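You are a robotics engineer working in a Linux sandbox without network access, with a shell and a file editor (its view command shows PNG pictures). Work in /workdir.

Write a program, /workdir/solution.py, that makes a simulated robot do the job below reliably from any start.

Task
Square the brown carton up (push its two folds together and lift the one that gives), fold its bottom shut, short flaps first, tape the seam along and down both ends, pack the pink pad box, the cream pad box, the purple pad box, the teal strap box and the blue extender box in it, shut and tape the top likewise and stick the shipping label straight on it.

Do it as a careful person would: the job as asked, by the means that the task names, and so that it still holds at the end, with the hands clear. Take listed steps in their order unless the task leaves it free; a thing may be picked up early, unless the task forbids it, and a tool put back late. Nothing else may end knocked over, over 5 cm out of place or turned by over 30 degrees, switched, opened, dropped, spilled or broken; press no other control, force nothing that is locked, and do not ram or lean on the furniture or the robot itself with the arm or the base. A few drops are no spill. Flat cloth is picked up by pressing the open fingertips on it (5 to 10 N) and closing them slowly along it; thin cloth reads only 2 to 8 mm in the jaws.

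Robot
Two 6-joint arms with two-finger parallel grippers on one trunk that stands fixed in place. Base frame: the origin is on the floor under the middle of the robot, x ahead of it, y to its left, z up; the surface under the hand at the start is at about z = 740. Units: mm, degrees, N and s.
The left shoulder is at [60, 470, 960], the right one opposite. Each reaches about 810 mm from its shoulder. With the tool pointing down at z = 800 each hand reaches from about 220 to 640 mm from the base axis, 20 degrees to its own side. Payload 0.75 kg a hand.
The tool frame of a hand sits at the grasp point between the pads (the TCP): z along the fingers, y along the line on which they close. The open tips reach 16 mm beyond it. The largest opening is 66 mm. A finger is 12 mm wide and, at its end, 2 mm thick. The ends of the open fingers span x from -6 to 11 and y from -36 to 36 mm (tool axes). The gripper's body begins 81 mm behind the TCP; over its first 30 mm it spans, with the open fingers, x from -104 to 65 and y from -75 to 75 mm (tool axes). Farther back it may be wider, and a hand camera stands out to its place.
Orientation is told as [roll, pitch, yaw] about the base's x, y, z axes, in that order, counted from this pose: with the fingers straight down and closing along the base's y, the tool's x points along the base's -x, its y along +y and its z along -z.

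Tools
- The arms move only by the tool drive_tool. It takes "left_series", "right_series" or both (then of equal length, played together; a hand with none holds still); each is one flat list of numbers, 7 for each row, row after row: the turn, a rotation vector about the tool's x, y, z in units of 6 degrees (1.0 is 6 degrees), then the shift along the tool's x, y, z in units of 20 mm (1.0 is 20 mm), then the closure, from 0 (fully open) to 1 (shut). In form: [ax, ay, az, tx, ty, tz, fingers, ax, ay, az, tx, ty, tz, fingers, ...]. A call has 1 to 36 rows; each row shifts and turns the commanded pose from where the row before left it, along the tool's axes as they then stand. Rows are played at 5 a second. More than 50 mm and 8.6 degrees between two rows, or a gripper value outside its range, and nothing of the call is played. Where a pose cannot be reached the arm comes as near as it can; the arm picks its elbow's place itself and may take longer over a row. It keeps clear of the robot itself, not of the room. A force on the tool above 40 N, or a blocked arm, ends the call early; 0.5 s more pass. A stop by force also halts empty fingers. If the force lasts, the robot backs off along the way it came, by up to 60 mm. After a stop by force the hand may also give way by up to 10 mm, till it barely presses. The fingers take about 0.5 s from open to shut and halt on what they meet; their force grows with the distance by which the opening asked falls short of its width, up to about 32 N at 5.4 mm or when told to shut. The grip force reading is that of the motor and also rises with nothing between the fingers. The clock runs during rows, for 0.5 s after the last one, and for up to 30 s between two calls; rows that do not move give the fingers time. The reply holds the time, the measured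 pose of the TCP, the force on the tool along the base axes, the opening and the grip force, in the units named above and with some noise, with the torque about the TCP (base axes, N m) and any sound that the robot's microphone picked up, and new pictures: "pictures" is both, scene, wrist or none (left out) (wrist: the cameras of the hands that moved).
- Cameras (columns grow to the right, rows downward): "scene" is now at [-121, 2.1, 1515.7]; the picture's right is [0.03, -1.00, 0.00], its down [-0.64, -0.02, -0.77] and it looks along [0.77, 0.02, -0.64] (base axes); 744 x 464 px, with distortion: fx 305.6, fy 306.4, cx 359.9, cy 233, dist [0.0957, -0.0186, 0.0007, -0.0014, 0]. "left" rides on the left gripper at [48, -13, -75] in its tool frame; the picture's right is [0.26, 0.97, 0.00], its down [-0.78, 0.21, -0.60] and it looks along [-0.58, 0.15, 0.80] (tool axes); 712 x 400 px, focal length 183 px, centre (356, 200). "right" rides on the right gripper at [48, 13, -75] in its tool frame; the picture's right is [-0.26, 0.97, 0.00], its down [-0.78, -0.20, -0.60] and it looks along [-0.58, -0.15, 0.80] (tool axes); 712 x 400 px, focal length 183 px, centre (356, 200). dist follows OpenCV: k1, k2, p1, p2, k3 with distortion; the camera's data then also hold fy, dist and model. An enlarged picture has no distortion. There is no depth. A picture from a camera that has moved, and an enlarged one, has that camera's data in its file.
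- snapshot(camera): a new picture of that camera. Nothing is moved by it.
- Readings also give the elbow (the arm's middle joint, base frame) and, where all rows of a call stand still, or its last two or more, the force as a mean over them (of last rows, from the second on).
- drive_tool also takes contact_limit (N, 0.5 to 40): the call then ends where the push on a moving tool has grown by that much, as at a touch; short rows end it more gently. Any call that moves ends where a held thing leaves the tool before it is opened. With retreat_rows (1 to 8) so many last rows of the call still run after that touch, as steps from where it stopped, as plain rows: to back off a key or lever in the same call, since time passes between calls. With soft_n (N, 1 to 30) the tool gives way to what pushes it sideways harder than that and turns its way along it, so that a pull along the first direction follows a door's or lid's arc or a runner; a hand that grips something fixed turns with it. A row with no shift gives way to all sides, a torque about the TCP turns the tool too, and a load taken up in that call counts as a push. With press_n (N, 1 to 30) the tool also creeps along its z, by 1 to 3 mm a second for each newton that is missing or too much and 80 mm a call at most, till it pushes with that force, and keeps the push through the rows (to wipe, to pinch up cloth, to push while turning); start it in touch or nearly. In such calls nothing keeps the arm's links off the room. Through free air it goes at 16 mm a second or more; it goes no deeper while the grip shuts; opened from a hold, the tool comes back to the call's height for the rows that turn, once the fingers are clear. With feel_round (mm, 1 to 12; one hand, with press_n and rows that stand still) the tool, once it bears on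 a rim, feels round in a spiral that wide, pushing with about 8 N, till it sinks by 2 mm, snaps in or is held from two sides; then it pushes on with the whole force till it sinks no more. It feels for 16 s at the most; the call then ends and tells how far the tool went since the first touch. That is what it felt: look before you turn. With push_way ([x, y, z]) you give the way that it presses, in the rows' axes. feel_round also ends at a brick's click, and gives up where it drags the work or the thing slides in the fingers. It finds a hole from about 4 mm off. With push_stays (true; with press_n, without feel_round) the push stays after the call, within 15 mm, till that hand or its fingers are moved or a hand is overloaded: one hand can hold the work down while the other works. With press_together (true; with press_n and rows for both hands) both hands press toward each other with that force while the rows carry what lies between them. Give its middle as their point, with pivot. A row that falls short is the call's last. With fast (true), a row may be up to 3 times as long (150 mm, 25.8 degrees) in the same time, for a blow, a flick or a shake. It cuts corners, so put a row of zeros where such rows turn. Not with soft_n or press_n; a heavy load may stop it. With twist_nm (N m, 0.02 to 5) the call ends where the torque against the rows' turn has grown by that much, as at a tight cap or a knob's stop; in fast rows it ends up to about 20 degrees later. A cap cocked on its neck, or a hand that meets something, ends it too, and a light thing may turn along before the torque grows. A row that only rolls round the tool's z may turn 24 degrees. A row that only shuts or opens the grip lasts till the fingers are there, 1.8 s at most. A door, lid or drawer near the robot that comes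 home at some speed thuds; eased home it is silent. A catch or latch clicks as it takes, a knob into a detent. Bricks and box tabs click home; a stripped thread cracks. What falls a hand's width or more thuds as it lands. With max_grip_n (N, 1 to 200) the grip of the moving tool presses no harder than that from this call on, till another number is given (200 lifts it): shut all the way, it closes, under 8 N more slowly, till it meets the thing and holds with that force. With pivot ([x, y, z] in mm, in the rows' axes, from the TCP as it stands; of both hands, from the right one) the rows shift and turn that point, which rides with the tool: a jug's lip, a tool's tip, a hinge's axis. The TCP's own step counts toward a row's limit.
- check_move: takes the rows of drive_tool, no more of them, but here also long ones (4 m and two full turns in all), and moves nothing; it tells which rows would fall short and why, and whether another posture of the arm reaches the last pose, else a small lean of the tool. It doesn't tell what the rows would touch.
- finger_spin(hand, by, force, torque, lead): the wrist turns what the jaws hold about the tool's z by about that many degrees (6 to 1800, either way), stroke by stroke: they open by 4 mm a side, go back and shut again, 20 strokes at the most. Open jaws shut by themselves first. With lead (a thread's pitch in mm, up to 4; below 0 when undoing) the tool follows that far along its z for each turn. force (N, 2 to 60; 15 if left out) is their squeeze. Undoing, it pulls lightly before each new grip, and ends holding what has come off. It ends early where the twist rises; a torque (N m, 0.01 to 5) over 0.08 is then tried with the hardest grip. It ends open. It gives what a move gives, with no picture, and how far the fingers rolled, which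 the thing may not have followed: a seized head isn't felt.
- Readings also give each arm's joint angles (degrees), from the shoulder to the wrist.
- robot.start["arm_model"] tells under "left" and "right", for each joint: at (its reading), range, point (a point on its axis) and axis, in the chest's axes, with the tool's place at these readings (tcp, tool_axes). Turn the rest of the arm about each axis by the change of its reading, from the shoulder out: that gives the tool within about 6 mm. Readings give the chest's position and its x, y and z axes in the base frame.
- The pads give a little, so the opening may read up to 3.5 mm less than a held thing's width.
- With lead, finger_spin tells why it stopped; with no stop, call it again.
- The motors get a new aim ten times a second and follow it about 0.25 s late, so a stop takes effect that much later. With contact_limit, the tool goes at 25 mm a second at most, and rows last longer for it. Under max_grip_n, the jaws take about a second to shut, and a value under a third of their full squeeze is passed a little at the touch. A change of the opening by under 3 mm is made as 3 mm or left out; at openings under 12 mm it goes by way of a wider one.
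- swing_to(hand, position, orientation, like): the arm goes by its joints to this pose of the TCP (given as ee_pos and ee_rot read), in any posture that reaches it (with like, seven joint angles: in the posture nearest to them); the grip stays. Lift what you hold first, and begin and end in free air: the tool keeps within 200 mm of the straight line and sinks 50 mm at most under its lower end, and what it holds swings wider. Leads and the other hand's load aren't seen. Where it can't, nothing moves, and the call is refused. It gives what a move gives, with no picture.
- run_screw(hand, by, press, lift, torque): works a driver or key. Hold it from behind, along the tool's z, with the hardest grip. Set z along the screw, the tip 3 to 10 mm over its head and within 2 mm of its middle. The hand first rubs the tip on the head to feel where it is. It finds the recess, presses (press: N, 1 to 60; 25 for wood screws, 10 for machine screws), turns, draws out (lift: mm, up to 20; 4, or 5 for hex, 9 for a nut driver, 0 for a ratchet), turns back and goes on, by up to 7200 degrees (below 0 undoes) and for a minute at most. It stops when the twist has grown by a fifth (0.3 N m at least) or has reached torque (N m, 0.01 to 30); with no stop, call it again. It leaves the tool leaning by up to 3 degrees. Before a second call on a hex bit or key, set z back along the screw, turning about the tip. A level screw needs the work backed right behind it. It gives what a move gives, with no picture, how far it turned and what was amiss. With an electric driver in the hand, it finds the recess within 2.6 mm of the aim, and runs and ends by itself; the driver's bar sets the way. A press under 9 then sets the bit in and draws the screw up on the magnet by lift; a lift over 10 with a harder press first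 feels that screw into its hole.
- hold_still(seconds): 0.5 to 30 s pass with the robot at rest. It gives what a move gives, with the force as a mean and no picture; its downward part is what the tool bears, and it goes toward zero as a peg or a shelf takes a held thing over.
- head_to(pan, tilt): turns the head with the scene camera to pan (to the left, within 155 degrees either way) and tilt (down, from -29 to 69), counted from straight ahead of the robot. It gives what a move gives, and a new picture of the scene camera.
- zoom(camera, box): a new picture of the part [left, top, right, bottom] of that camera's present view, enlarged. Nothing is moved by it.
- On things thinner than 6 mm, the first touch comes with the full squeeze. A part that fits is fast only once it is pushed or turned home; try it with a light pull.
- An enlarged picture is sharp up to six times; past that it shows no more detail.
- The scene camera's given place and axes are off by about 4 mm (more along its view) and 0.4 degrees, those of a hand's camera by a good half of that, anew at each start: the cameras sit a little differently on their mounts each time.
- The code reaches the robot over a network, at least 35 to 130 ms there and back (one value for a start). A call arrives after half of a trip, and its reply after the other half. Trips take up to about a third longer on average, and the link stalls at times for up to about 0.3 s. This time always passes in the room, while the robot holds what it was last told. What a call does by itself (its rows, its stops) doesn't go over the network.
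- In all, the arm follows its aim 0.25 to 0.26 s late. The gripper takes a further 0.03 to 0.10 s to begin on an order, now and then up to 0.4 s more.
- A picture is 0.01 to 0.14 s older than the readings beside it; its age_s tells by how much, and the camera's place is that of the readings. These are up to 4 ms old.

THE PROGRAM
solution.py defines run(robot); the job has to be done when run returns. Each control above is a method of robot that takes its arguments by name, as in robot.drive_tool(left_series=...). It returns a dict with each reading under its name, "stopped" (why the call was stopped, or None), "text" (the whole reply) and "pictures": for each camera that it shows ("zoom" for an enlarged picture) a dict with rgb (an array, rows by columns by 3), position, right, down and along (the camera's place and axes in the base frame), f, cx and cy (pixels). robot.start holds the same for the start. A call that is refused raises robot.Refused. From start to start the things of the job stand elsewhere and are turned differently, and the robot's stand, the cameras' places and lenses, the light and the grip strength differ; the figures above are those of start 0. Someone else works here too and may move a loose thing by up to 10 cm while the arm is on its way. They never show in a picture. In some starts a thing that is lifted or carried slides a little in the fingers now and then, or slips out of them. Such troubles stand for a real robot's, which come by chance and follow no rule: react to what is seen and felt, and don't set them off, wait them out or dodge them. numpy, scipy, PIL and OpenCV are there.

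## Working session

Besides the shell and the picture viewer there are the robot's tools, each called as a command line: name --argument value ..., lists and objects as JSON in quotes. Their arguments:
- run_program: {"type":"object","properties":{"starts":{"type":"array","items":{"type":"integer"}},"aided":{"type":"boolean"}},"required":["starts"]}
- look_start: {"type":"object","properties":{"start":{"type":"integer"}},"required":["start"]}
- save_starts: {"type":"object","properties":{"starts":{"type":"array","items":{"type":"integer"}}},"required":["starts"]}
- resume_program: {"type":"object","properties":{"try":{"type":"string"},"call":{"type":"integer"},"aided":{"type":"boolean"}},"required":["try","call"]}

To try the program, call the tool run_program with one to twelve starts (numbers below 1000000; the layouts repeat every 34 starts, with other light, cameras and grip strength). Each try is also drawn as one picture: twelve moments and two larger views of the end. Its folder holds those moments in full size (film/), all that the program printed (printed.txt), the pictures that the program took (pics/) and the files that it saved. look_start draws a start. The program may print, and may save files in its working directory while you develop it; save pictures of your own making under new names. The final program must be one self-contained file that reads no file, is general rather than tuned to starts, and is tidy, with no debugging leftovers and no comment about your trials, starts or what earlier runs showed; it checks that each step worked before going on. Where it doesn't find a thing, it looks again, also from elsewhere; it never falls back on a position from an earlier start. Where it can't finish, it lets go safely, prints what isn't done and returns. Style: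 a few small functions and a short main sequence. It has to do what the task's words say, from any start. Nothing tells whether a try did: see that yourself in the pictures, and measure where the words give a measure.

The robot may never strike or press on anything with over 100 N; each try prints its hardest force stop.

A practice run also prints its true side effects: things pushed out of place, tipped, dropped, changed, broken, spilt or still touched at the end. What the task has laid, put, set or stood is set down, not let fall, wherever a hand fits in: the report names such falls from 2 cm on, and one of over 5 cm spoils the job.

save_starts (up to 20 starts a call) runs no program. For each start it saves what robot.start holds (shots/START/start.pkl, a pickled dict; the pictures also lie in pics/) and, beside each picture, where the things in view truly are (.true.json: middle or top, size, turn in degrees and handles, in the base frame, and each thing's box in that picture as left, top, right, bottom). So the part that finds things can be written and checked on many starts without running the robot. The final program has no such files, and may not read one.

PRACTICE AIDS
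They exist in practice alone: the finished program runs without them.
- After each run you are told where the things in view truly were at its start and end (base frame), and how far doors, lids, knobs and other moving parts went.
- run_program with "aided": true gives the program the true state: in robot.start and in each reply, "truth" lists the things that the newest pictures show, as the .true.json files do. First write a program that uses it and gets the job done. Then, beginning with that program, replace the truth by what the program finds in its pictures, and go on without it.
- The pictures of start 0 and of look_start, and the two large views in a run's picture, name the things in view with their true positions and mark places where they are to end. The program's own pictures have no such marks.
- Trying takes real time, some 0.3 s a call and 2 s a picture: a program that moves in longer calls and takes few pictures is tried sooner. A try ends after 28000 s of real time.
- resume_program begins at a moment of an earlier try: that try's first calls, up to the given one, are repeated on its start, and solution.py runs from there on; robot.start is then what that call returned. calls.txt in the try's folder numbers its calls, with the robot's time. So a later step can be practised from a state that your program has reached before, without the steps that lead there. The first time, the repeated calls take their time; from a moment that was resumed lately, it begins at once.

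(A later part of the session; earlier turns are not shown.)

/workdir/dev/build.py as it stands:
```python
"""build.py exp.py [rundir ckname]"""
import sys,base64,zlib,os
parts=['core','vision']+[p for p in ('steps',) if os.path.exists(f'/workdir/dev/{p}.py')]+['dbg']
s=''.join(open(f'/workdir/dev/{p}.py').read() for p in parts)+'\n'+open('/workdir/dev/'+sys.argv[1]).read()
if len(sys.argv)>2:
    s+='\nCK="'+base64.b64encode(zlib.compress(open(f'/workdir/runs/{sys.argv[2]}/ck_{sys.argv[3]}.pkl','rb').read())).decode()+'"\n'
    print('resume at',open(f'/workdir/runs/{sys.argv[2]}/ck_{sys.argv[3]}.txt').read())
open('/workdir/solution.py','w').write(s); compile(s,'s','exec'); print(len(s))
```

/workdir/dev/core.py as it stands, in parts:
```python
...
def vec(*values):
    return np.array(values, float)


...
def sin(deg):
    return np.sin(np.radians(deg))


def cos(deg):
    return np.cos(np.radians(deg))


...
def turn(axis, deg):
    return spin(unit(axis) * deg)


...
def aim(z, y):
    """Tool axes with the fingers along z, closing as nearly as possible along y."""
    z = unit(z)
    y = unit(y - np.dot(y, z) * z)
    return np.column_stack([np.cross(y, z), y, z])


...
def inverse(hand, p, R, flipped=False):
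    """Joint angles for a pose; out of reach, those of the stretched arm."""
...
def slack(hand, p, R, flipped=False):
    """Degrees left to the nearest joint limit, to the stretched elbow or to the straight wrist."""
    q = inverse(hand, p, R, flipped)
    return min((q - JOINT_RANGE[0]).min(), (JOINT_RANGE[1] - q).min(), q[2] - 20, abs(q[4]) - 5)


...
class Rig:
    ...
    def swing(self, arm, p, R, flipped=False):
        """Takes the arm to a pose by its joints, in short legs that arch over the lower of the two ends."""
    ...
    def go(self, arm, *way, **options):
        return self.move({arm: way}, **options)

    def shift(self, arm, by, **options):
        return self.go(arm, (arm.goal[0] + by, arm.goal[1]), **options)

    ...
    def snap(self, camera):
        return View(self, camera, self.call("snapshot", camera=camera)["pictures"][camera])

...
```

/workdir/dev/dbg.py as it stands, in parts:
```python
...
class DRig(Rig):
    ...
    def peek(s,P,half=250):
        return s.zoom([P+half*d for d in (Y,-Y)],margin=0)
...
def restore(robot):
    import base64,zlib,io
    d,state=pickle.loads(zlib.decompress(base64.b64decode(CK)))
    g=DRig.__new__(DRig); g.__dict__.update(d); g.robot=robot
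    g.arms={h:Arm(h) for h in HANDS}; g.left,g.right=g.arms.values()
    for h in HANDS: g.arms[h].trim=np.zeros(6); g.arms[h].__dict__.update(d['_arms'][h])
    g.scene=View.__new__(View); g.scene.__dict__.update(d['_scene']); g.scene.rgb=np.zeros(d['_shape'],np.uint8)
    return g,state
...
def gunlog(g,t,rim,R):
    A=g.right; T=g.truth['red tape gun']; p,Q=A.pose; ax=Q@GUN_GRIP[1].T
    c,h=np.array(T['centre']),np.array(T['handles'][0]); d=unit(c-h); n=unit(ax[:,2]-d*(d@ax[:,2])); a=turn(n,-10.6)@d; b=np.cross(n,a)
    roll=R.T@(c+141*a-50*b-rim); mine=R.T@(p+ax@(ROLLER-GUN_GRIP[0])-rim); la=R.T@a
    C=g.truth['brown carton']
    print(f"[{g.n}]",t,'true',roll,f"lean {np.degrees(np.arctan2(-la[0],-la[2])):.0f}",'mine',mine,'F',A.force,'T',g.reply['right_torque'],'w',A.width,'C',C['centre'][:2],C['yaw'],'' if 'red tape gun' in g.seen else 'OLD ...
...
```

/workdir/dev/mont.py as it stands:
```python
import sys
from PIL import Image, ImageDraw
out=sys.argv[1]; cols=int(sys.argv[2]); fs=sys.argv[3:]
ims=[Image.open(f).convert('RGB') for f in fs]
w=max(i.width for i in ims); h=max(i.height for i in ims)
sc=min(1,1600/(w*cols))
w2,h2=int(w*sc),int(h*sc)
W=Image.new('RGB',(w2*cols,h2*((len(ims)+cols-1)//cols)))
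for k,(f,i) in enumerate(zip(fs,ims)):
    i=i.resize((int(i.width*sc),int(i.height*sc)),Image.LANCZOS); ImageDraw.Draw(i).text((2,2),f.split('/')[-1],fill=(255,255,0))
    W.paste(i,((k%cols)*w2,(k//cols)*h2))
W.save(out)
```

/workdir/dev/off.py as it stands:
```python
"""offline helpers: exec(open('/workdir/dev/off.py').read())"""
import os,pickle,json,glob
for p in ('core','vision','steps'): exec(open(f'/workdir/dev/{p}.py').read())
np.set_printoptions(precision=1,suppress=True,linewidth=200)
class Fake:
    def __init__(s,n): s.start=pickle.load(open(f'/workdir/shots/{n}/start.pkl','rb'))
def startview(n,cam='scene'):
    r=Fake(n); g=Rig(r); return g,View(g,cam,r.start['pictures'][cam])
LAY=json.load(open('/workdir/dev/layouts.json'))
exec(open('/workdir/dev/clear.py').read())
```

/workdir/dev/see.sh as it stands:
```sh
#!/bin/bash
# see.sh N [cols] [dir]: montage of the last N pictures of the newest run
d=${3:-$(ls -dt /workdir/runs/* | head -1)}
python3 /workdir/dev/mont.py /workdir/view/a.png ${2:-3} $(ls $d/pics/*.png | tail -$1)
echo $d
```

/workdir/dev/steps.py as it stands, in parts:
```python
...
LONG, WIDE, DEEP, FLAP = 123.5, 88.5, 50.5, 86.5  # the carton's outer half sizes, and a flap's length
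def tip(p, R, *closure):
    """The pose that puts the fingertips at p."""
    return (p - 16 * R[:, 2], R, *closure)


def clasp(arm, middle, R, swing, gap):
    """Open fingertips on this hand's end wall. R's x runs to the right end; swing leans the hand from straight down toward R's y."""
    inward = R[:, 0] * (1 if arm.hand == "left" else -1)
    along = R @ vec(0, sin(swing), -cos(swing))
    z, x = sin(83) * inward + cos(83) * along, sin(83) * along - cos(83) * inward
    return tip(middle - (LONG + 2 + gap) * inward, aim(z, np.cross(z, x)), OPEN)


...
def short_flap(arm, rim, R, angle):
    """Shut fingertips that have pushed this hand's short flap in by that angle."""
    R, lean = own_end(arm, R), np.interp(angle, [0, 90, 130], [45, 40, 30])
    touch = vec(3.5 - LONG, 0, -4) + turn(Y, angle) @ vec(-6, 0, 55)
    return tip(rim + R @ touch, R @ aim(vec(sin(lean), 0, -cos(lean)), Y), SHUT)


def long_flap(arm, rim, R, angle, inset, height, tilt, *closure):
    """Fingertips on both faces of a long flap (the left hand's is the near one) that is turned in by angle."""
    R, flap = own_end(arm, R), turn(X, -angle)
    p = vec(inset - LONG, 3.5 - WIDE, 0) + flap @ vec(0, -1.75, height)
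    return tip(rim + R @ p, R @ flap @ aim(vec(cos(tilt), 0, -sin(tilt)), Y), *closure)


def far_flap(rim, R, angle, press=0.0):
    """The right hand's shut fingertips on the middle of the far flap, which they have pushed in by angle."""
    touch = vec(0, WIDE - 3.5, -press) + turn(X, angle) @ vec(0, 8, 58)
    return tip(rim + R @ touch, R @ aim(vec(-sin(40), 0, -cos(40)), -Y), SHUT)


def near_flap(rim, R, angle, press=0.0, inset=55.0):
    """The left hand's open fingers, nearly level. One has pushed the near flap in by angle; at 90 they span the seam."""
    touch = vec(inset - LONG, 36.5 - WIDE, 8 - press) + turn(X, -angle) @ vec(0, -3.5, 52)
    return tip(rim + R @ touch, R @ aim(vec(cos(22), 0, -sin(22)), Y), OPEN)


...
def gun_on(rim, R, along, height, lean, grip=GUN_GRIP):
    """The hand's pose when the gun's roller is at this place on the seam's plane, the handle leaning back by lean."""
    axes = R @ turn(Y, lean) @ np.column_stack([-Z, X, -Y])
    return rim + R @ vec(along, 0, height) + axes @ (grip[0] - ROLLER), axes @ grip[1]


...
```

View /workdir/start0/pics/000_scene.png

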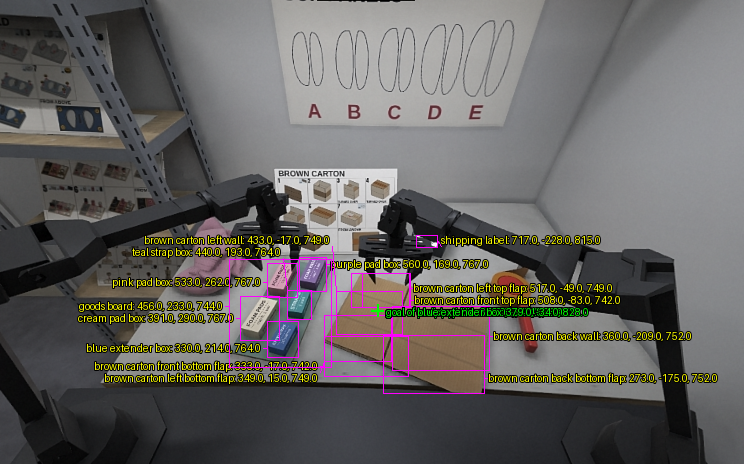

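```bash
cd /workdir && ls . view start0 start0/pics runs/044_start6 runs/045_start6 runs/018_start6 && cat runs/044_start6/printed.txt | cut -c1-260 && cat shots/6/pics/*scene*.true.json | head -c 5000
```

```text
.:
dev
pics
runs
shots
solution.py
start0
view

runs/018_start6:
calls.txt
film
film.png
pics
printed.txt
solution.py
v27.pkl
v30.pkl
v33.pkl
v36.pkl
v39.pkl
v42.pkl

runs/044_start6:
calls.txt
ck_end.pkl
ck_end.txt
ck_side.pkl
ck_side.txt
film
film.png
pics
printed.txt
solution.py

runs/045_start6:
calls.txt
ck_cut.pkl
ck_cut.txt
film
film.png
pics
printed.txt
solution.py

start0:
pics

start0/pics:
000_left.json
000_left.png
000_right.json
000_right.png
000_scene.json
000_scene.png

view:
a.png
b.png
sheet0.png
sheet1.png
sheet2.png
[104] hold L p[382.4 -75.7 944.2] e[ 4.8 -5.4 39.7] er[-4.1 -1.8  0.1] F[-0. -1. 20.] w65.5
back.b=90 back.wall=91 front.b=90 left.b=90 left.t=-0 left.wall=89 right.b=90
[108] over true [148.2  -0.3 -42.5] lean -19 mine [146.4 -52.5 -27.2] F [ 3.   4.9 -4.7] T [-0.02, 0.03, -0.12] w 21.6 C [279.0, -161.0] -83.0 
[109] wall true [140.1   3.3 -38.2] lean -23 mine [131.7 -48.1 -24.1] F [ -5.4 -18.6 -10. ] T [-0.82, -0.29, 0.12] w 21.6 C [281.0, -159.0] -83.0 
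[110] h-34 true [134.7  -0.3 -32.2] lean -23 mine [124.8 -50.1 -18.3] F [ -5.  -15.3 -10.8] T [-0.53, -0.5, 0.11] w 21.6 C [280.0, -155.0] -83.0 
[111] h-26 true [131.6   1.5 -25.3] lean -22 mine [122.9 -50.8 -11.5] F [ -4.2 -13.2 -11. ] T [-0.41, -0.41, 0.06] w 21.6 C [280.0, -155.0] -83.0 
  ! 112 ['heard: rip']
[112] h-18 true [130.6   1.  -18.3] lean -22 mine [122.9 -51.2  -3.4] F [ -6.2 -16.3 -12.3] T [-0.47, -0.35, 0.12] w 21.6 C [280.0, -155.0] -83.0 
[113] h-10 true [131.6  -1.5 -10.2] lean -23 mine [122.5 -51.6   4. ] F [ -6.1 -16.1 -12.2] T [-0.52, -0.3, 0.16] w 21.6 C [280.0, -155.0] -83.0 
[114] corner true [98.7  1.  21.6] lean -10 mine [ 94.4 -50.6  38. ] F [ -5.5  -5.3 -10.7] T [-0.13, 0.12, -0.13] w 21.6 C [280.0, -155.0] -83.0 
  ! 115 ['heard: rip']
[115] top true [98.4  3.3 12.1] lean -9 mine [ 97.4 -45.4  26.3] F [ 5.   6.2 14.4] T [-0.11, 0.4, -0.11] w 21.6 C [280.0, -155.0] -83.0 
  ! 116 ['heard: rip']
[116] mid true [30.2  3.5 12.2] lean 1 mine [ 31.  -42.4  26.5] F [-4.6 -8.2  4.2] T [-0.02, 0.1, -0.1] w 21.6 C [280.0, -155.0] -83.0 
[124] side L p[ 287.  -113.2  943.1] e[-0.1 -6.  29.6] er[-0.9 -2.8 -1.2] F[-0. -3. 17.] w65.8
  ! 126 ['heard: rip, rip, rip, rip']
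[126] end true [-108.5    3.8   11.7] lean -3 mine [-107.7  -42.6   26.7] F [ -4.9 -13.7   0.5] T [0.36, 0.05, 0.2] w 21.6 C [280.0, -155.0] -83.0 
[128] (-128.5, 5, -10) true [-136.8   -8.1    3.6] lean -8 mine [-135.1  -52.7   19.1] F [ -3.5 -10.8  -6.5] T [0.43, 0.01, 0.14] w 21.6 C [280.0, -155.0] -83.0 
  ! 129 ['heard: snap']
[129] (-143.5, 10, -15) true [-142.2  -20.9  -14.2] lean -10 mine [-130.7  -66.3    2.2] F [ 2.6 13.7  5.7] T [0.64, 0.35, -0.03] w 21.9 C [280.0, -155.0] -83.0 
[130] (-141.5, -5, -20) true [-143.1  -18.6  -15.5] lean -10 mine [-124.   -67.4    0.2] F [-1.4  1.6  9.2] T [0.92, 0.07, 0.19] w 22.3 C [280.0, -155.0] -83.0 
[131] (-118.5, -8, -20) true [-139.1  -17.8   -9. ] lean -9 mine [-117.8  -64.     6.5] F [-3.  -3.6 -4.3] T [1.26, -0.12, 0.08] w 22.8 C [280.0, -155.0] -83.0 
[132] (-118.5, -14, -20) true [-141.7  -14.4  -15. ] lean -9 mine [-118.5  -57.8    0.5] F [-4.8 -7.3  3. ] T [0.87, 0.12, 0.14] w 23.0 C [283.0, -155.0] -83.0 
[133] (-118.5, -20, -20) true [-143.7  -14.   -13.7] lean -8 mine [-118.1  -53.7   -0.3] F [ 1.3 12.6 18.4] T [0.4, 0.28, -0.07] w 23.0 C [283.0, -155.0] -83.0 
[134] (-118.5, -26, -20) true [-141.   -16.   -14.2] lean -10 mine [-118.9  -52.    -0.6] F [-5.3 -8.5 10.4] T [0.32, 0.1, 0.02] w 22.8 C [283.0, -155.0] -83.0 
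[135] (-118.5, -32, -20) true [-144.   -16.2  -14. ] lean -9 mine [-121.9  -48.3   -2.1] F [-4.7 -6.2 12.6] T [0.45, -0.35, 0.16] w 22.5 C [283.0, -155.0] -83.0 
{"time_s": 0.0, "things": [{"name": "brown carton", "centre": [420.0, -65.0, 742.0], "size": [240.0, 101.0, 4.0], "yaw": -90.0, "tilt": 0, "foot_top_z": [740.0, 743.0]}, {"name": "pink pad box", "centre": [493.0, 284.0, 767.0], "size": [105.0, 52.0, 38.0], "yaw": 3.0, "tilt": 0, "foot_top_z": [748.0, 786.0], "box": [299, 244, 326, 280]}, {"name": "brown carton inside", "top": [375.0, -65.0, 828.0], "size": [228.0, 158.0], "yaw": -90.0}, {"name": "cream pad box", "centre": [348.0, 282.0, 767.0], "size": [105.0, 52.0, 38.0], "yaw": -2.0, "tilt": 0, "foot_top_z": [748.0, 786.0], "box": [278, 281, 314, 326]}, {"name": "purple pad box", "centre": [538.0, 198.0, 767.0], "size": [105.0, 52.0, 38.0], "yaw": 1.0, "tilt": 0, "foot_top_z": [748.0, 786.0], "box": [332, 238, 357, 273]}, {"name": "teal strap box", "centre": [415.0, 197.0, 764.0], "size": [75.0, 45.0, 32.0], "yaw": 4.0, "tilt": 0, "foot_top_z": [748.0, 780.0], "box": [324, 273, 345, 303]}, {"name": "blue extender box", "centre": [303.0, 196.0, 764.0], "size": [75.0, 45.0, 32.0], "yaw": -3.0, "tilt": 0, "foot_top_z": [748.0, 780.0], "box": [310, 305, 337, 341]}, {"name": "shipping label", "centre": [654.0, -275.0, 815.0], "size": [76.0, 114.0, 0.0], "yaw": -90.0, "tilt": 0, "foot_top_z": [814.0, 816.0], "box": [493, 223, 526, 255]}, {"name": "goods board", "centre": [423.0, 240.0, 744.0], "size": [170.0, 350.0, 8.0], "yaw": -89.0, "tilt": 0, "foot_top_z": [740.0, 748.0], "box": [268, 240, 361, 352]}, {"name": "brown carton left bottom flap", "centre": [330.0, -30.0, 749.0], "handles": [[295.0, -57.0, 750.0]], "moves": "turns", "axis": [0.0, -1.0, 0.03], "pivot":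 [373.0, -30.0, 749.0], "now": 0.0, "shut_open": [90.0, 0.0], "box": [379, 312, 449, 355]}, {"name": "brown carton front bottom flap", "centre": [326.0, -65.0, 742.0], "handles": [[291.0, -26.0, 742.0]], "moves": "turns", "axis": [0.0, 1.0, 0.0], "pivot": [369.0, -65.0, 742.0], "now": 0.0, "shut_open": [90.0, 0.0], "box": [379, 326, 479, 365]}, {"name": "brown carton left wall", "centre": [420.0, -30.0, 749.0], "moves": "turns", "axis": [-1.0, 0.0, 0.0], "pivot": [420.0, -115.0, 750.0], "now": 2.0, "shut_open": [90.0, 0.0], "box": [383, 285, 449, 323]}, {"name": "brown carton back bottom flap", "centre": [326.0, -235.0, 752.0], "handles": [[292.0, -274.0, 752.0]], "moves": "turns", "axis": [0.0, -1.0, 0.0], "pivot": [369.0, -235.0, 752.0], "now": 0.0, "shut_open": [90.0, 0.0], "box": [450, 325, 561, 380]}, {"name": "brown carton back wall", "centre": [420.0, -235.0, 752.0], "moves": "turns", "axis": [-1.0, 0.0, 0.0], "pivot": [420.0, -355.0, 750.0], "now": 178.0, "shut_open": [90.0, 0.0], "box": [448, 291, 554, 344]}, {"name": "brown carton left top flap", "centre": [510.0, -30.0, 749.0], "handles": [[545.0, -30.0, 749.0]], "moves": "turns", "axis": [0.0, 1.0, -0.03], "pivot": [467.0, -30.0, 749.0], "now": 0.0, "shut_open": [90.0, 0.0], "box": [389, 263, 448, 293]}, {"name": "brown carton front top flap", "centre": [514.0, -65.0, 742.0], "handles": [[549.0, -65.0, 742.0]], "moves": "turns", "axis": [0.0, -1.0, 0.0], "pivot": [471.0, -65.0, 742.0], "now": 0.0, "shut_open": [90.0, 0.0], "box": [448, 271, 450, 293]}]}
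```

View /workdir/view/sheet0.png

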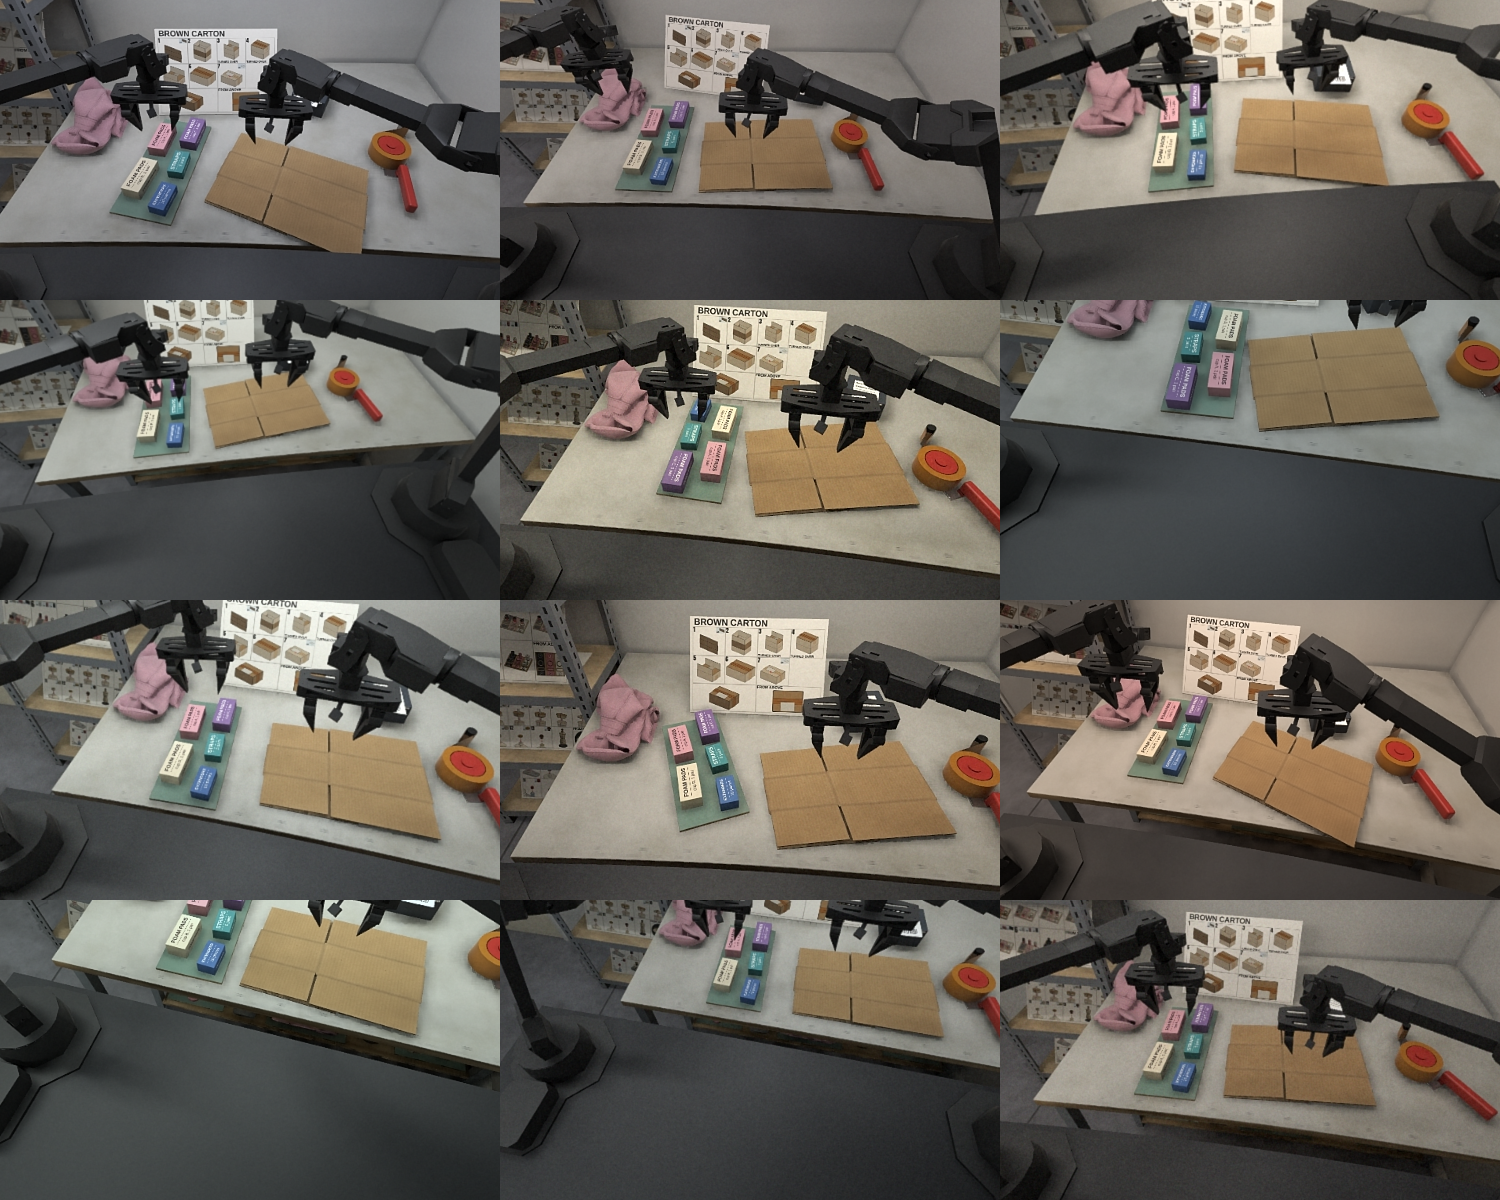

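```bash
cd /workdir && ls runs/018_start6/pics runs/006_start6/pics runs/005_start0/pics runs/004_start0/pics; python3 dev/mont.py view/a.png 3 $(ls runs/018_start6/pics/*.png | tail -6)
```

```text
runs/004_start0/pics:
000_left.json
000_left.png
000_right.json
000_right.png
000_scene.json
000_scene.png
003_scene.json
003_scene.png
004_zoom.json
004_zoom.png
005_zoom.json
005_zoom.png
006_zoom.json
006_zoom.png
007_zoom.json
007_zoom.png
008_zoom.json
008_zoom.png
009_zoom.json
009_zoom.png

runs/005_start0/pics:
000_left.json
000_left.png
000_right.json
000_right.png
000_scene.json
000_scene.png
003_scene.json
003_scene.png
004_zoom.json
004_zoom.png
005_zoom.json
005_zoom.png
006_zoom.json
006_zoom.png
009_right.json
009_right.png
010_zoom.json
010_zoom.png
015_right.json
015_right.png
016_zoom.json
016_zoom.png
021_right.json
021_right.png
022_zoom.json
022_zoom.png
027_right.json
027_right.png
029_zoom.json
029_zoom.png

runs/006_start6/pics:
000_left.json
000_left.png
000_right.json
000_right.png
000_scene.json
000_scene.png
001_scene.json
001_scene.png
007_zoom.json
007_zoom.png
008_zoom.json
008_zoom.png
009_zoom.json
009_zoom.png

runs/018_start6/pics:
028_scene.json
028_scene.png
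029_zoom.json
029_zoom.png
031_right.json
031_right.png
032_zoom.json
032_zoom.png
035_right.json
035_right.png
036_zoom.json
036_zoom.png
038_right.json
038_right.png
039_zoom.json
039_zoom.png
041_right.json
041_right.png
042_zoom.json
042_zoom.png
045_right.json
045_right.png
046_zoom.json
046_zoom.png
048_right.json
048_right.png
049_zoom.json
049_zoom.png
```

View /workdir/view/a.png

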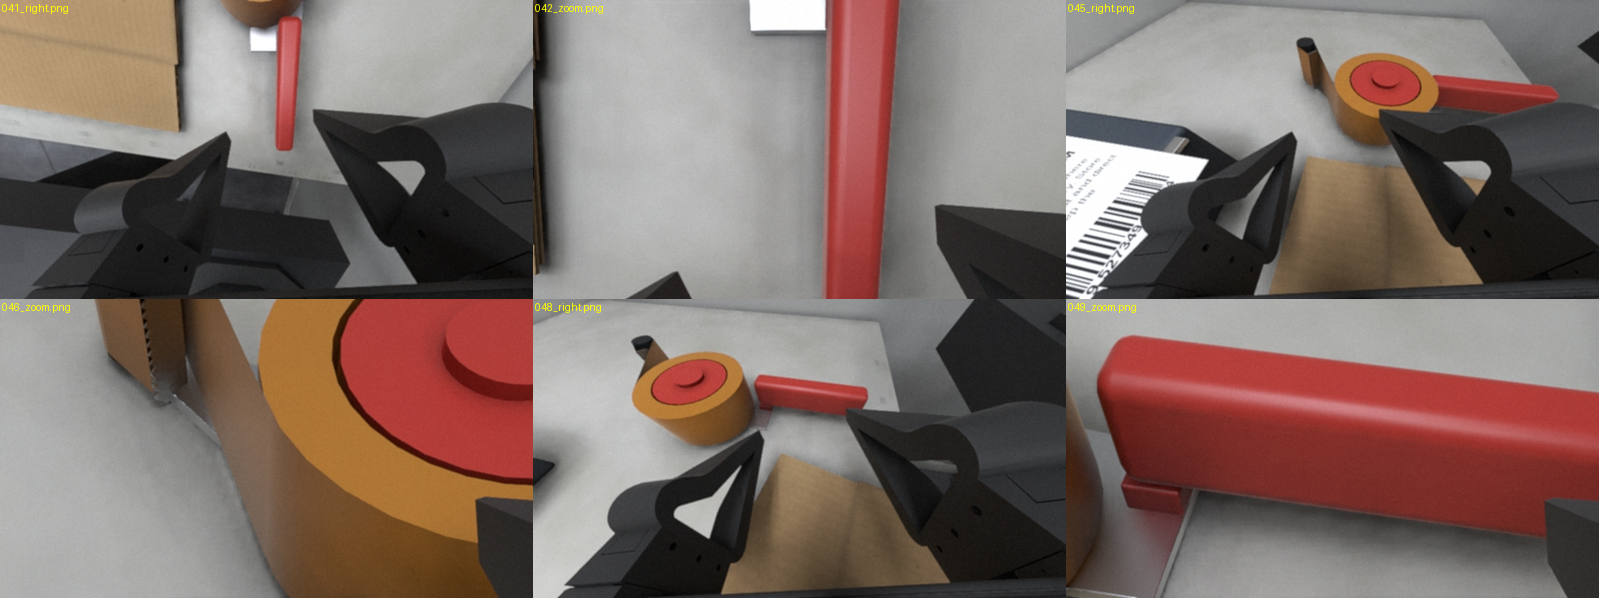

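View /workdir/runs/004_start0/pics/004_zoom.png

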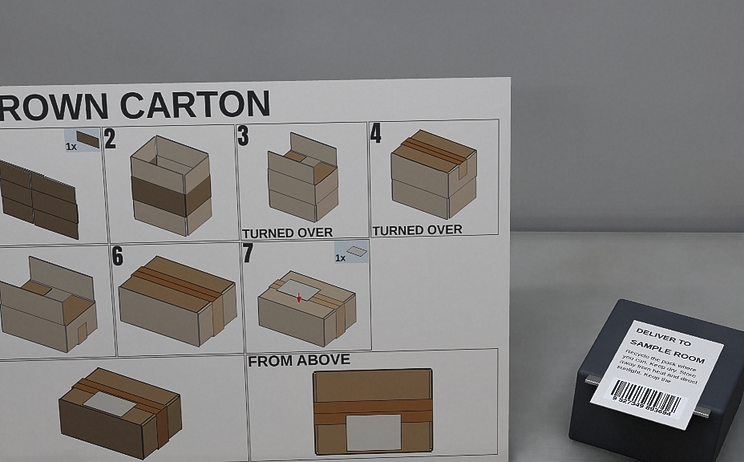

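```bash
cd /workdir
cat > dev/e24.py <<'EOF'
def run(robot):
    g,st=restore(robot); L,Rt=g.left,g.right; R=st['R']; u=R[:,0]; rim=st['rim']-6*u+2*R[:,1]; grip=st['grip']
    G=lambda *p: gun_on(rim,R,*p,grip)
    def log(t): gunlog(g,t,rim,R); print('      ',Rt.joints)
    for p in ((-LONG+2,8,0),(-LONG-25,12,5),(-LONG-50,12,5),(-LONG-50,-5,5),(-LONG-48,-20,3),(-LONG-45,-32,0),(-LONG-40,-42,0),(-LONG-32,-45,0)):
        g.go(Rt,G(*p),step=5); log(p)
        if p[1] in(-20,-42): g.peek(rim-LONG*u,120)
    g.peek(rim-LONG*u,120)
    g.go(Rt,G(-LONG-45,-20,3),G(-LONG-40,50,5),G(LONG+60,80,-20),step=25); log('away')
    g.peek(rim,200)
    g.shift(L,70*Z); g.shift(L,-110*u); g.peek(rim,200)
    g.swing(L,rim-290*u+60*Z,aim(u-0.9*Z,R[:,1]),True); g.snap('left')
EOF
python3 dev/build.py e24.py 044_start6 end
```

```text
resume at 127 226.5
38515
```

resume_program --try "044_start6" --call 127 --aided true

```text
start 6: the program ran to its end; ended at 246 s after 19 calls; force stops 0; side effects: order gun is still touched; picture: runs/046_start6/film.png
truly, at the start (base frame, mm): brown carton middle [420.0, -65.0, 742.0], turned -90.0 degrees; pink pad box middle [493.0, 284.0, 767.0], turned 3.0 degrees; brown carton inside top [375.0, -65.0, 828.0], turned -90.0 degrees; cream pad box middle [348.0, 282.0, 767.0], turned -2.0 degrees; purple pad box middle [538.0, 198.0, 767.0], turned 1.0 degrees; teal strap box middle [415.0, 197.0, 764.0], turned 4.0 degrees; blue extender box middle [303.0, 196.0, 764.0], turned -3.0 degrees; shipping label middle [654.0, -275.0, 815.0], turned -90.0 degrees; goods board middle [423.0, 240.0, 744.0], turned -89.0 degrees; brown carton left bottom flap middle [330.0, -30.0, 749.0], turned to 0.0 degrees (shut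 90.0, open 0.0); brown carton front bottom flap middle [326.0, -65.0, 742.0], turned to 0.0 degrees (shut 90.0, open 0.0); brown carton left wall middle [420.0, -30.0, 749.0], turned to 2.0 degrees (shut 90.0, open 0.0); brown carton back bottom flap middle [326.0, -235.0, 752.0], turned to 0.0 degrees (shut 90.0, open 0.0); brown carton back wall middle [420.0, -235.0, 752.0], turned to 178.0 degrees (shut 90.0, open 0.0); brown carton left top flap middle [510.0, -30.0, 749.0], turned to 0.0 degrees (shut 90.0, open 0.0); brown carton front top flap middle [514.0, -65.0, 742.0], turned to 0.0 degrees (shut 90.0, open 0.0)
truly, at the end (base frame, mm): brown carton middle [280.0, -155.0, 876.0], turned -83.0 degrees; pink pad box middle [493.0, 284.0, 767.0], turned 3.0 degrees; brown carton inside top [366.0, -145.0, 921.0], turned -83.0 degrees; cream pad box middle [348.0, 282.0, 767.0], turned -2.0 degrees; purple pad box middle [538.0, 198.0, 767.0], turned 1.0 degrees; teal strap box middle [415.0, 197.0, 764.0], turned 4.0 degrees; blue extender box middle [303.0, 196.0, 764.0], turned -3.0 degrees; shipping label middle [654.0, -275.0, 815.0], turned -90.0 degrees; red tape gun middle [395.0, -325.0, 1155.0], turned -93.0 degrees; brown carton left wall middle [351.0, -26.0, 876.0], turned to 88.6 degrees (shut 90.0, open 0.0); brown carton left bottom flap middle [356.0, -69.0, 923.0], turned to 90.0 degrees (shut 90.0, open 0.0); brown carton left top flap middle [351.0, -26.0, 787.0], turned to -0.0 degrees (shut 90.0, open 0.0); goods board middle [423.0, 240.0, 744.0], turned -89.0 degrees; brown carton right bottom flap middle [377.0, -225.0, 923.0], turned to 90.0 degrees (shut 90.0, open 0.0); brown carton front bottom flap middle [323.0, -150.0,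 927.0], turned to 90.3 degrees (shut 90.0, open 0.0); brown carton back bottom flap middle [410.0, -143.0, 927.0], turned to 90.2 degrees (shut 90.0, open 0.0)
truly, parts that move: brown carton left bottom flap turns from 90 (shut) to 0 (open) degrees: 0 at the start, 0 to 90 on the way, 90 at the end; brown carton front bottom flap turns from 90 (shut) to 0 (open) degrees: 0 at the start, 0 to 90.3 on the way, 90.3 at the end; brown carton left wall turns from 90 (shut) to 0 (open) degrees: 2 at the start, 2 to 88.6 on the way, 88.6 at the end; brown carton back bottom flap turns from 90 (shut) to 0 (open) degrees: 0 at the start, 0 to 90.3 on the way, 90.2 at the end; brown carton back wall turns from 90 (shut) to 0 (open) degrees: 178 at the start, 91.4 to 178 on the way, 91.4 at the end; brown carton left top flap turns from 90 (shut) to 0 (open) degrees: 0 at the start, 0 to 0 on the way, -0 at the end; brown carton front top flap turns from 90 (shut) to 0 (open) degrees: 0 at the start, 0 to 1.3 on the way, 1.3 at the end; brown carton right bottom flap turns from 90 (shut) to 0 (open) degrees: 90 at the start, 90 to 90 on the way, 90 at the end
[128] (-121.5, 8, 0) true [-126.4   -7.3    9.9] lean 2 mine [-122.8  -52.7   26.2] F [ 5.3 10.3  2.7] T [-0.05, -0.1, -0.17] w 21.6 C [280.0, -155.0] -83.0 
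       [  63.4   19.2   54.8  -30.    84.9 -128. ]
[129] (-148.5, 12, 5) true [-151.2   -7.7    3.7] lean 5 mine [-146.6  -53.6   20.9] F [ 9.4 22.2  5.8] T [-0.21, -0.04, -0.12] w 21.6 C [280.0, -155.0] -83.0 
       [  63.1   18.8   57.1  -27.5   80.5 -125.8]
[130] (-173.5, 12, 5) true [-174.5   -9.     7.7] lean 5 mine [-172.4  -53.4   25.6] F [ -8.  -19.6 -16.2] T [0.33, -0.07, 0.16] w 21.6 C [280.0, -155.0] -83.0 
       [  64.8   23.6   48.8  -28.    83.6 -125.5]
[131] (-173.5, -5, 5) true [-175.4   -7.4  -13.3] lean 5 mine [-171.2  -52.2    3.9] F [10.6 22.6  5.2] T [-0.11, 0.21, -0.07] w 21.6 C [280.0, -155.0] -83.0 
       [  64.8   23.1   53.7  -28.6   80.5 -123.6]
[132] (-171.5, -20, 3) true [-171.2  -10.1  -23.2] lean 4 mine [-168.3  -54.2   -6.3] F [-2.8 -7.9 -7.1] T [0.32, 0.0, 0.14] w 21.6 C [280.0, -155.0] -83.0 
       [  65.4   23.7   54.6  -29.6   80.5 -123.2]
[134] (-168.5, -32, 0) true [-168.7  -10.4  -35.2] lean 0 mine [-166.6  -54.9  -18.2] F [ -8.4 -20.5 -13.8] T [0.33, -0.03, 0.16] w 21.6 C [280.0, -155.0] -83.0 
       [  66.6   26.9   51.2  -31.2   83.  -124.2]
[135] (-163.5, -42, 0) true [-171.6   -8.6  -38.3] lean 2 mine [-169.2  -52.7  -22.1] F [ 6.2 21.1  8.1] T [0.16, 0.35, -0.11] w 21.6 C [280.0, -155.0] -83.0 
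       [  66.6   25.1   55.2  -31.6   79.9 -122.2]
[137] (-155.5, -45, 0) true [-174.4   -7.3  -36. ] lean 4 mine [-166.5  -52.1  -21.4] F [ 7.  21.4  8.4] T [0.42, 0.21, -0.11] w 21.6 C [280.0, -155.0] -83.0 
       [  66.2   23.2   58.2  -31.7   78.2 -121.1]
  ! 139 ['heard: snap']
[139] away true [175.4  -7.4  76.8] lean -17 mine [177.5 -51.8  92.9] F [9.1 9.1 5.6] T [0.23, 0.2, -0.12] w 21.6 C [280.0, -155.0] -83.0 
       [  44.7   -5.4   75.3  -34.7   88.9 -156.9]
```

```bash
cd /workdir && dev/see.sh 6 3
```

```text
/workdir/runs/046_start6
```

View /workdir/view/a.png

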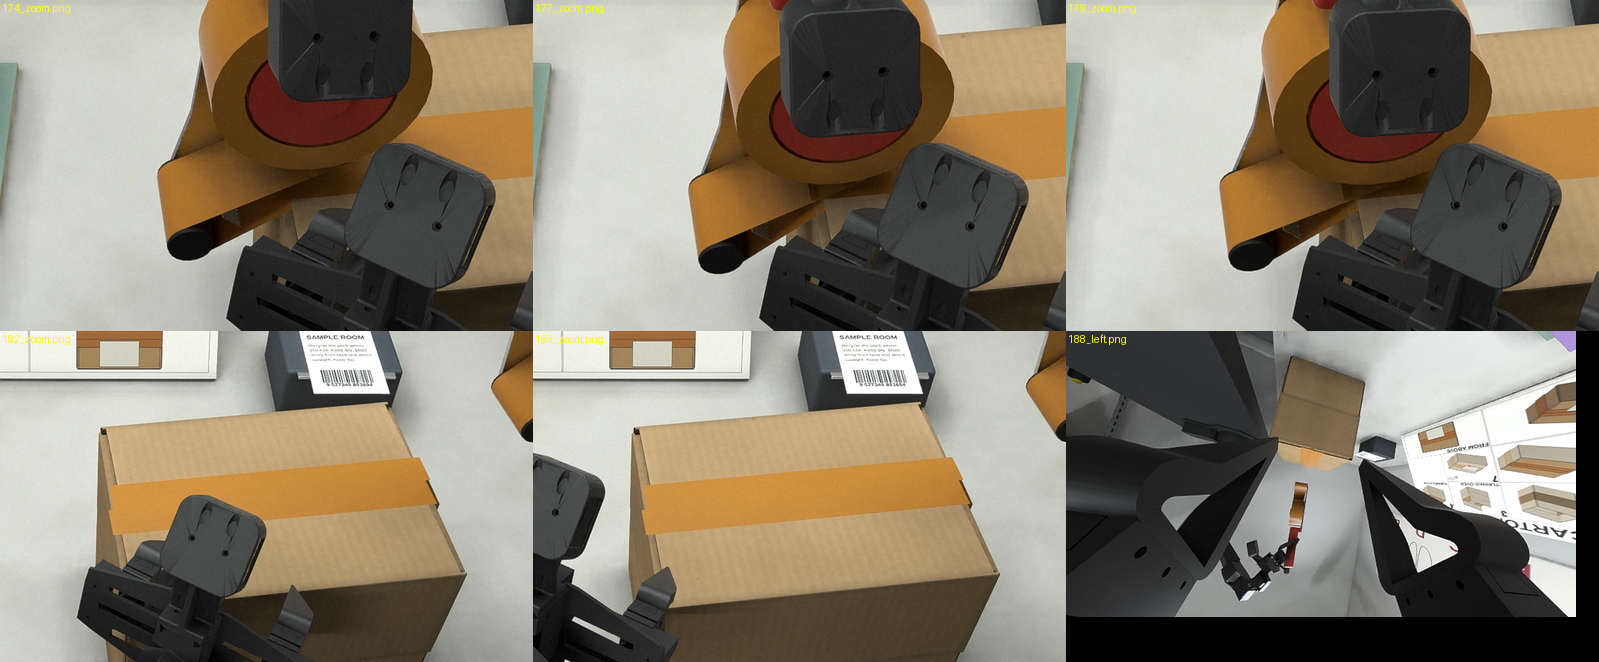

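```bash
cd /workdir
cat > /tmp/a.py <<'EOF'
exec(open('/workdir/dev/off.py').read())
class A: 
    def __init__(s,h): s.hand=h
L,Rt=A('left'),A('right')
def grip(Ld,a): return vec(a,-25.5,-2),aim(vec(sin(Ld),0,-cos(Ld)),Y)
for (x,y,yaw) in ((400,-150,-75),(390,-130,-62),(380,-60,-60),(370,-260,-72)):
  for z in (929,845):
    rim=vec(x,y,z);R=turn(Z,yaw)
    print(x,y,yaw,z)
    for Ld in (25,):
      for lean in (-45,):
        gr=grip(Ld,-80)
        for p in ((LONG+40,-45),(LONG+5,20),(0,0),(-LONG-20,10),(-LONG-10,-45)):
            P=gun_on(rim,R,*p,lean,gr); print('   ',p,inverse('right',*P,False),inverse('right',*P,True))
EOF
python3 /tmp/a.py
```

```text
400 -150 -75 929
    (163.5, -45) [  59.     1.8  120.6  -89.    57.6 -110. ] [ 59.    1.8 120.6  91.  -57.6  70. ]
    (128.5, 20) [  63.2    0.7  108.1  -79.7   62.7 -125.1] [ 63.2   0.7 108.1 100.3 -62.7  54.9]
    (0, 0) [  74.1   20.6   84.3  -75.8   73.8 -126.8] [ 74.1  20.6  84.3 104.2 -73.8  53.2]
    (-143.5, 10) [  81.4   60.    12.   -71.8   90.5 -156.6] [ 81.4  60.   12.  108.2 -90.5  23.4]
    (-133.5, -45) [  81.    50.8   40.3  -72.6   84.2 -138.5] [ 81.   50.8  40.3 107.4 -84.2  41.5]
400 -150 -75 845
    (163.5, -45) [ 59.   12.8 126.  -99.3  58.9 -90.7] [ 59.   12.8 126.   80.7 -58.9  89.3]
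    (128.5, 20) [  63.2    8.   116.7  -88.1   61.1 -107.3] [ 63.2   8.  116.7  91.9 -61.1  72.7]
    (0, 0) [  74.1   26.6   91.9  -80.1   71.  -112.9] [ 74.1  26.6  91.9  99.9 -71.   67.1]
    (-143.5, 10) [  81.4   54.9   38.   -72.8   84.  -136.6] [ 81.4  54.9  38.  107.2 -84.   43.4]
    (-133.5, -45) [  81.    54.5   49.3  -74.3   80.5 -126.1] [ 81.   54.5  49.3 105.7 -80.5  53.9]
390 -130 -62 929
    (163.5, -45) [  56.6   -0.4  123.4  -98.5   44.8 -108.2] [ 56.6  -0.4 123.4  81.5 -44.8  71.8]
    (128.5, 20) [  62.    -2.8  112.4  -83.5   49.4 -126.7] [ 62.   -2.8 112.4  96.5 -49.4  53.3]
    (0, 0) [  76.9   13.6   94.8  -79.3   63.5 -125.4] [ 76.9  13.6  94.8 100.7 -63.5  54.6]
    (-143.5, 10) [  87.2   37.5   54.2  -72.6   77.5 -139.9] [ 87.2  37.5  54.2 107.4 -77.5  40.1]
    (-133.5, -45) [  86.6   37.1   65.5  -75.3   73.9 -129.3] [ 86.6  37.1  65.5 104.7 -73.9  50.7]
390 -130 -62 845
    (163.5, -45) [  56.6   11.1  128.9 -113.8   49.6  -85.9] [ 56.6  11.1 128.9  66.2 -49.6  94.1]
    (128.5, 20) [  62.     4.8  121.1  -97.6   49.6 -105.1] [ 62.    4.8 121.1  82.4 -49.6  74.9]
    (0, 0) [  76.9   20.5  102.2  -86.6   61.8 -109.5] [ 76.9  20.5 102.2  93.4 -61.8  70.5]
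    (-143.5, 10) [  87.2   40.7   64.8  -76.    73.7 -126.3] [ 87.2  40.7  64.8 104.  -73.7  53.7]
    (-133.5, -45) [  86.6   43.1   71.5  -78.9   71.2 -117.1] [ 86.6  43.1  71.5 101.1 -71.2  62.9]
380 -60 -60 929
    (163.5, -45) [  63.2    8.3  111.9  -93.2   48.4 -112.5] [ 63.2   8.3 111.9  86.8 -48.4  67.5]
    (128.5, 20) [  67.6    6.9  100.3  -80.8   53.1 -129.1] [ 67.6   6.9 100.3  99.2 -53.1  50.9]
    (0, 0) [  80.1   24.5   78.2  -76.4   65.8 -131.4] [ 80.1  24.5  78.2 103.6 -65.8  48.6]
    (-143.5, 10) [  89.1   60.3   12.   -69.5   83.8 -158.6] [ 89.1  60.3  12.  110.5 -83.8  21.4]
    (-133.5, -45) [  88.5   55.3   31.7  -71.6   78.3 -144.8] [ 88.5  55.3  31.7 108.4 -78.3  35.2]
380 -60 -60 845
    (163.5, -45) [  63.2   18.2  117.  -105.9   50.9  -93. ] [ 63.2  18.2 117.   74.1 -50.9  87. ]
    (128.5, 20) [  67.6   13.5  108.7  -92.3   52.2 -110.3] [ 67.6  13.5 108.7  87.7 -52.2  69.7]
    (0, 0) [  80.1   30.    86.   -82.7   63.4 -116.9] [ 80.1  30.   86.   97.3 -63.4  63.1]
    (-143.5, 10) [  89.1   59.6   28.9  -71.9   78.4 -143.1] [ 89.1  59.6  28.9 108.1 -78.4  36.9]
    (-133.5, -45) [  88.5   57.7   43.1  -74.8   74.3 -131.2] [ 88.5  57.7  43.1 105.2 -74.3  48.8]
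370 -260 -72 929
    (163.5, -45) [  48.7  -18.8  142.4  -97.8   46.5 -107.6] [ 48.7 -18.8 142.4  82.2 -46.5  72.4]
    (128.5, 20) [  56.2  -21.4  130.7  -82.3   53.4 -126.4] [ 56.2 -21.4 130.7  97.7 -53.4  53.6]
    (0, 0) [  74.3   -1.9  115.4  -79.4   69.4 -118.6] [ 74.3  -1.9 115.4 100.6 -69.4  61.4]
    (-143.5, 10) [  84.4   20.1   83.1  -74.1   81.1 -126.6] [ 84.4  20.1  83.1 105.9 -81.1  53.4]
    (-133.5, -45) [  83.9   21.8   91.6  -76.    78.  -116.8] [ 83.9  21.8  91.6 104.  -78.   63.2]
370 -260 -72 845
    (163.5, -45) [  48.7   -3.2  149.5 -116.3   53.4  -79.2] [ 48.7  -3.2 149.5  63.7 -53.4 100.8]
    (128.5, 20) [  56.2  -12.1  140.9  -97.    53.2 -102.1] [ 56.2 -12.1 140.9  83.  -53.2  77.9]
    (0, 0) [  74.3    6.8  123.1  -85.9   67.2 -101.1] [ 74.3   6.8 123.1  94.1 -67.2  78.9]
    (-143.5, 10) [  84.4   25.7   91.3  -76.6   77.6 -113.1] [ 84.4  25.7  91.3 103.4 -77.6  66.9]
    (-133.5, -45) [  83.9   29.7   96.6  -79.1   75.2 -103.8] [ 83.9  29.7  96.6 100.9 -75.2  76.2]
```

```bash
cd /workdir && cat > /tmp/a.py <<'EOF'
exec(open('/workdir/dev/off.py').read())
class A: 
    def __init__(s,h): s.hand=h
L,Rt=A('left'),A('right')
def grip(Ld,a): return vec(a,-25.5,-2),aim(vec(sin(Ld),0,-cos(Ld)),Y)
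gr=grip(25,-80)
def far_hold(rim,R,diag,along=-75,tilt=24):
    axes=R@turn(Z,-diag); return tip(rim+R@vec(along,66,0),axes@aim(vec(cos(tilt),0,-sin(tilt)),Y))
def E(h,ps): return max(min(slack(h,*p[:2],f) for p in ps) for f in (False,True))
def ev(x,y,yaw,z):
    rim=vec(x,y,z);R=turn(Z,yaw); mid=rim-50*Z; out={}
    for a in (L,Rt):
        k=a.hand[0]
        out['clasp0'+k]=E(a.hand,[clasp(a,mid+R@vec(0,33,0),R,s,0) for s in (0,30)])
        out['clasp90'+k]=E(a.hand,[clasp(a,mid,R,s,20) for s in (90,60)])
        out['flap'+k]=E(a.hand,[short_flap(a,rim,R,t) for t in (-25,45,110)]+[long_flap(a,rim,R,*p) for p in ((0,40,110,45),(0,40,0,45),(50,40,0,45))]+([near_flap(rim,R,t) for t in (0,90)] if k=='l' else [far_flap(rim,R,t) for t in (30,90)]))
    out['gun']=E('right',[gun_on(rim,R,*p,-45,gr) for p in ((LONG+40,-45),(LONG+5,20),(0,0),(-LONG-20,10),(-LONG-10,-45))])
    out['hold']=E('left',[far_hold(rim,R,35)])
    return out
print(list(ev(400,-150,-70,929)))
for z in (929,):
  for yaw in (-55,-62,-70,-78):
    for x in (340,380,420):
        print(z,yaw,x,' | '.join(f"{y}: "+(lambda o:(lambda k:f"{o[k]:3.0f} {k:8s}")(min(o,key=o.get)))(ev(x,y,yaw,z)) for y in (-60,-100,-140,-180,-220,-260,-300)))
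EOF
python3 /tmp/a.py
```

```text
['clasp0l', 'clasp90l', 'flapl', 'clasp0r', 'clasp90r', 'flapr', 'gun', 'hold']
929 -55 340 -60:   1 flapr    | -100:   2 flapr    | -140:   2 flapr    | -180:   1 flapr    | -220:  -1 flapr    | -260:  -8 flapl    | -300:  -8 flapl   
929 -55 380 -60:  -8 flapr    | -100:  -8 flapr    | -140:  -1 flapr    | -180:  -2 flapr    | -220:  -4 flapr    | -260:  -8 flapl    | -300:  -8 flapl   
929 -55 420 -60:  -9 clasp0r  | -100:  -8 flapr    | -140:  -8 flapr    | -180:  -8 flapr    | -220:  -8 flapl    | -260:  -8 flapl    | -300:  -8 flapl   
929 -62 340 -60:  -8 gun      | -100:   1 flapl    | -140:   5 clasp0r  | -180:   3 clasp0r  | -220:   2 clasp0r  | -260:  -8 flapl    | -300:  -8 flapl   
929 -62 380 -60:  -8 flapr    | -100:  -0 flapl    | -140:  -3 flapl    | -180:   2 flapr    | -220:  -0 flapr    | -260:  -8 flapl    | -300:  -8 flapl   
929 -62 420 -60:  -8 flapr    | -100:  -8 flapr    | -140:  -8 flapr    | -180:  -8 flapr    | -220:  -1 flapl    | -260:  -8 flapl    | -300:  -8 flapl   
929 -70 340 -60:  -8 gun      | -100:  -8 gun      | -140:  -0 flapl    | -180:   1 flapl    | -220:  -1 flapl    | -260:  -5 flapl    | -300:  -8 flapl   
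929 -70 380 -60:  -8 gun      | -100:  -8 gun      | -140:   5 flapl    | -180:   0 flapl    | -220:  -4 flapl    | -260:  -8 flapl    | -300:  -8 flapl   
929 -70 420 -60:  -8 flapr    | -100:  -8 gun      | -140:   5 flapr    | -180:   2 flapl    | -220:  -8 hold     | -260:  -8 flapl    | -300:  -8 flapl   
929 -78 340 -60:  -8 gun      | -100:  -8 gun      | -140:  -8 gun      | -180:   7 flapl    | -220:   4 flapl    | -260:  -8 flapl    | -300:  -8 flapl   
929 -78 380 -60:  -8 gun      | -100:  -8 gun      | -140:  -8 gun      | -180:  10 hold     | -220:  -8 hold     | -260:  -8 flapl    | -300:  -8 flapl   
929 -78 420 -60:  -8 gun      | -100:  -8 gun      | -140:  -8 gun      | -180:  -8 hold     | -220:  -8 flapl    | -260:  -8 flapl    | -300:  -8 flapl   
```

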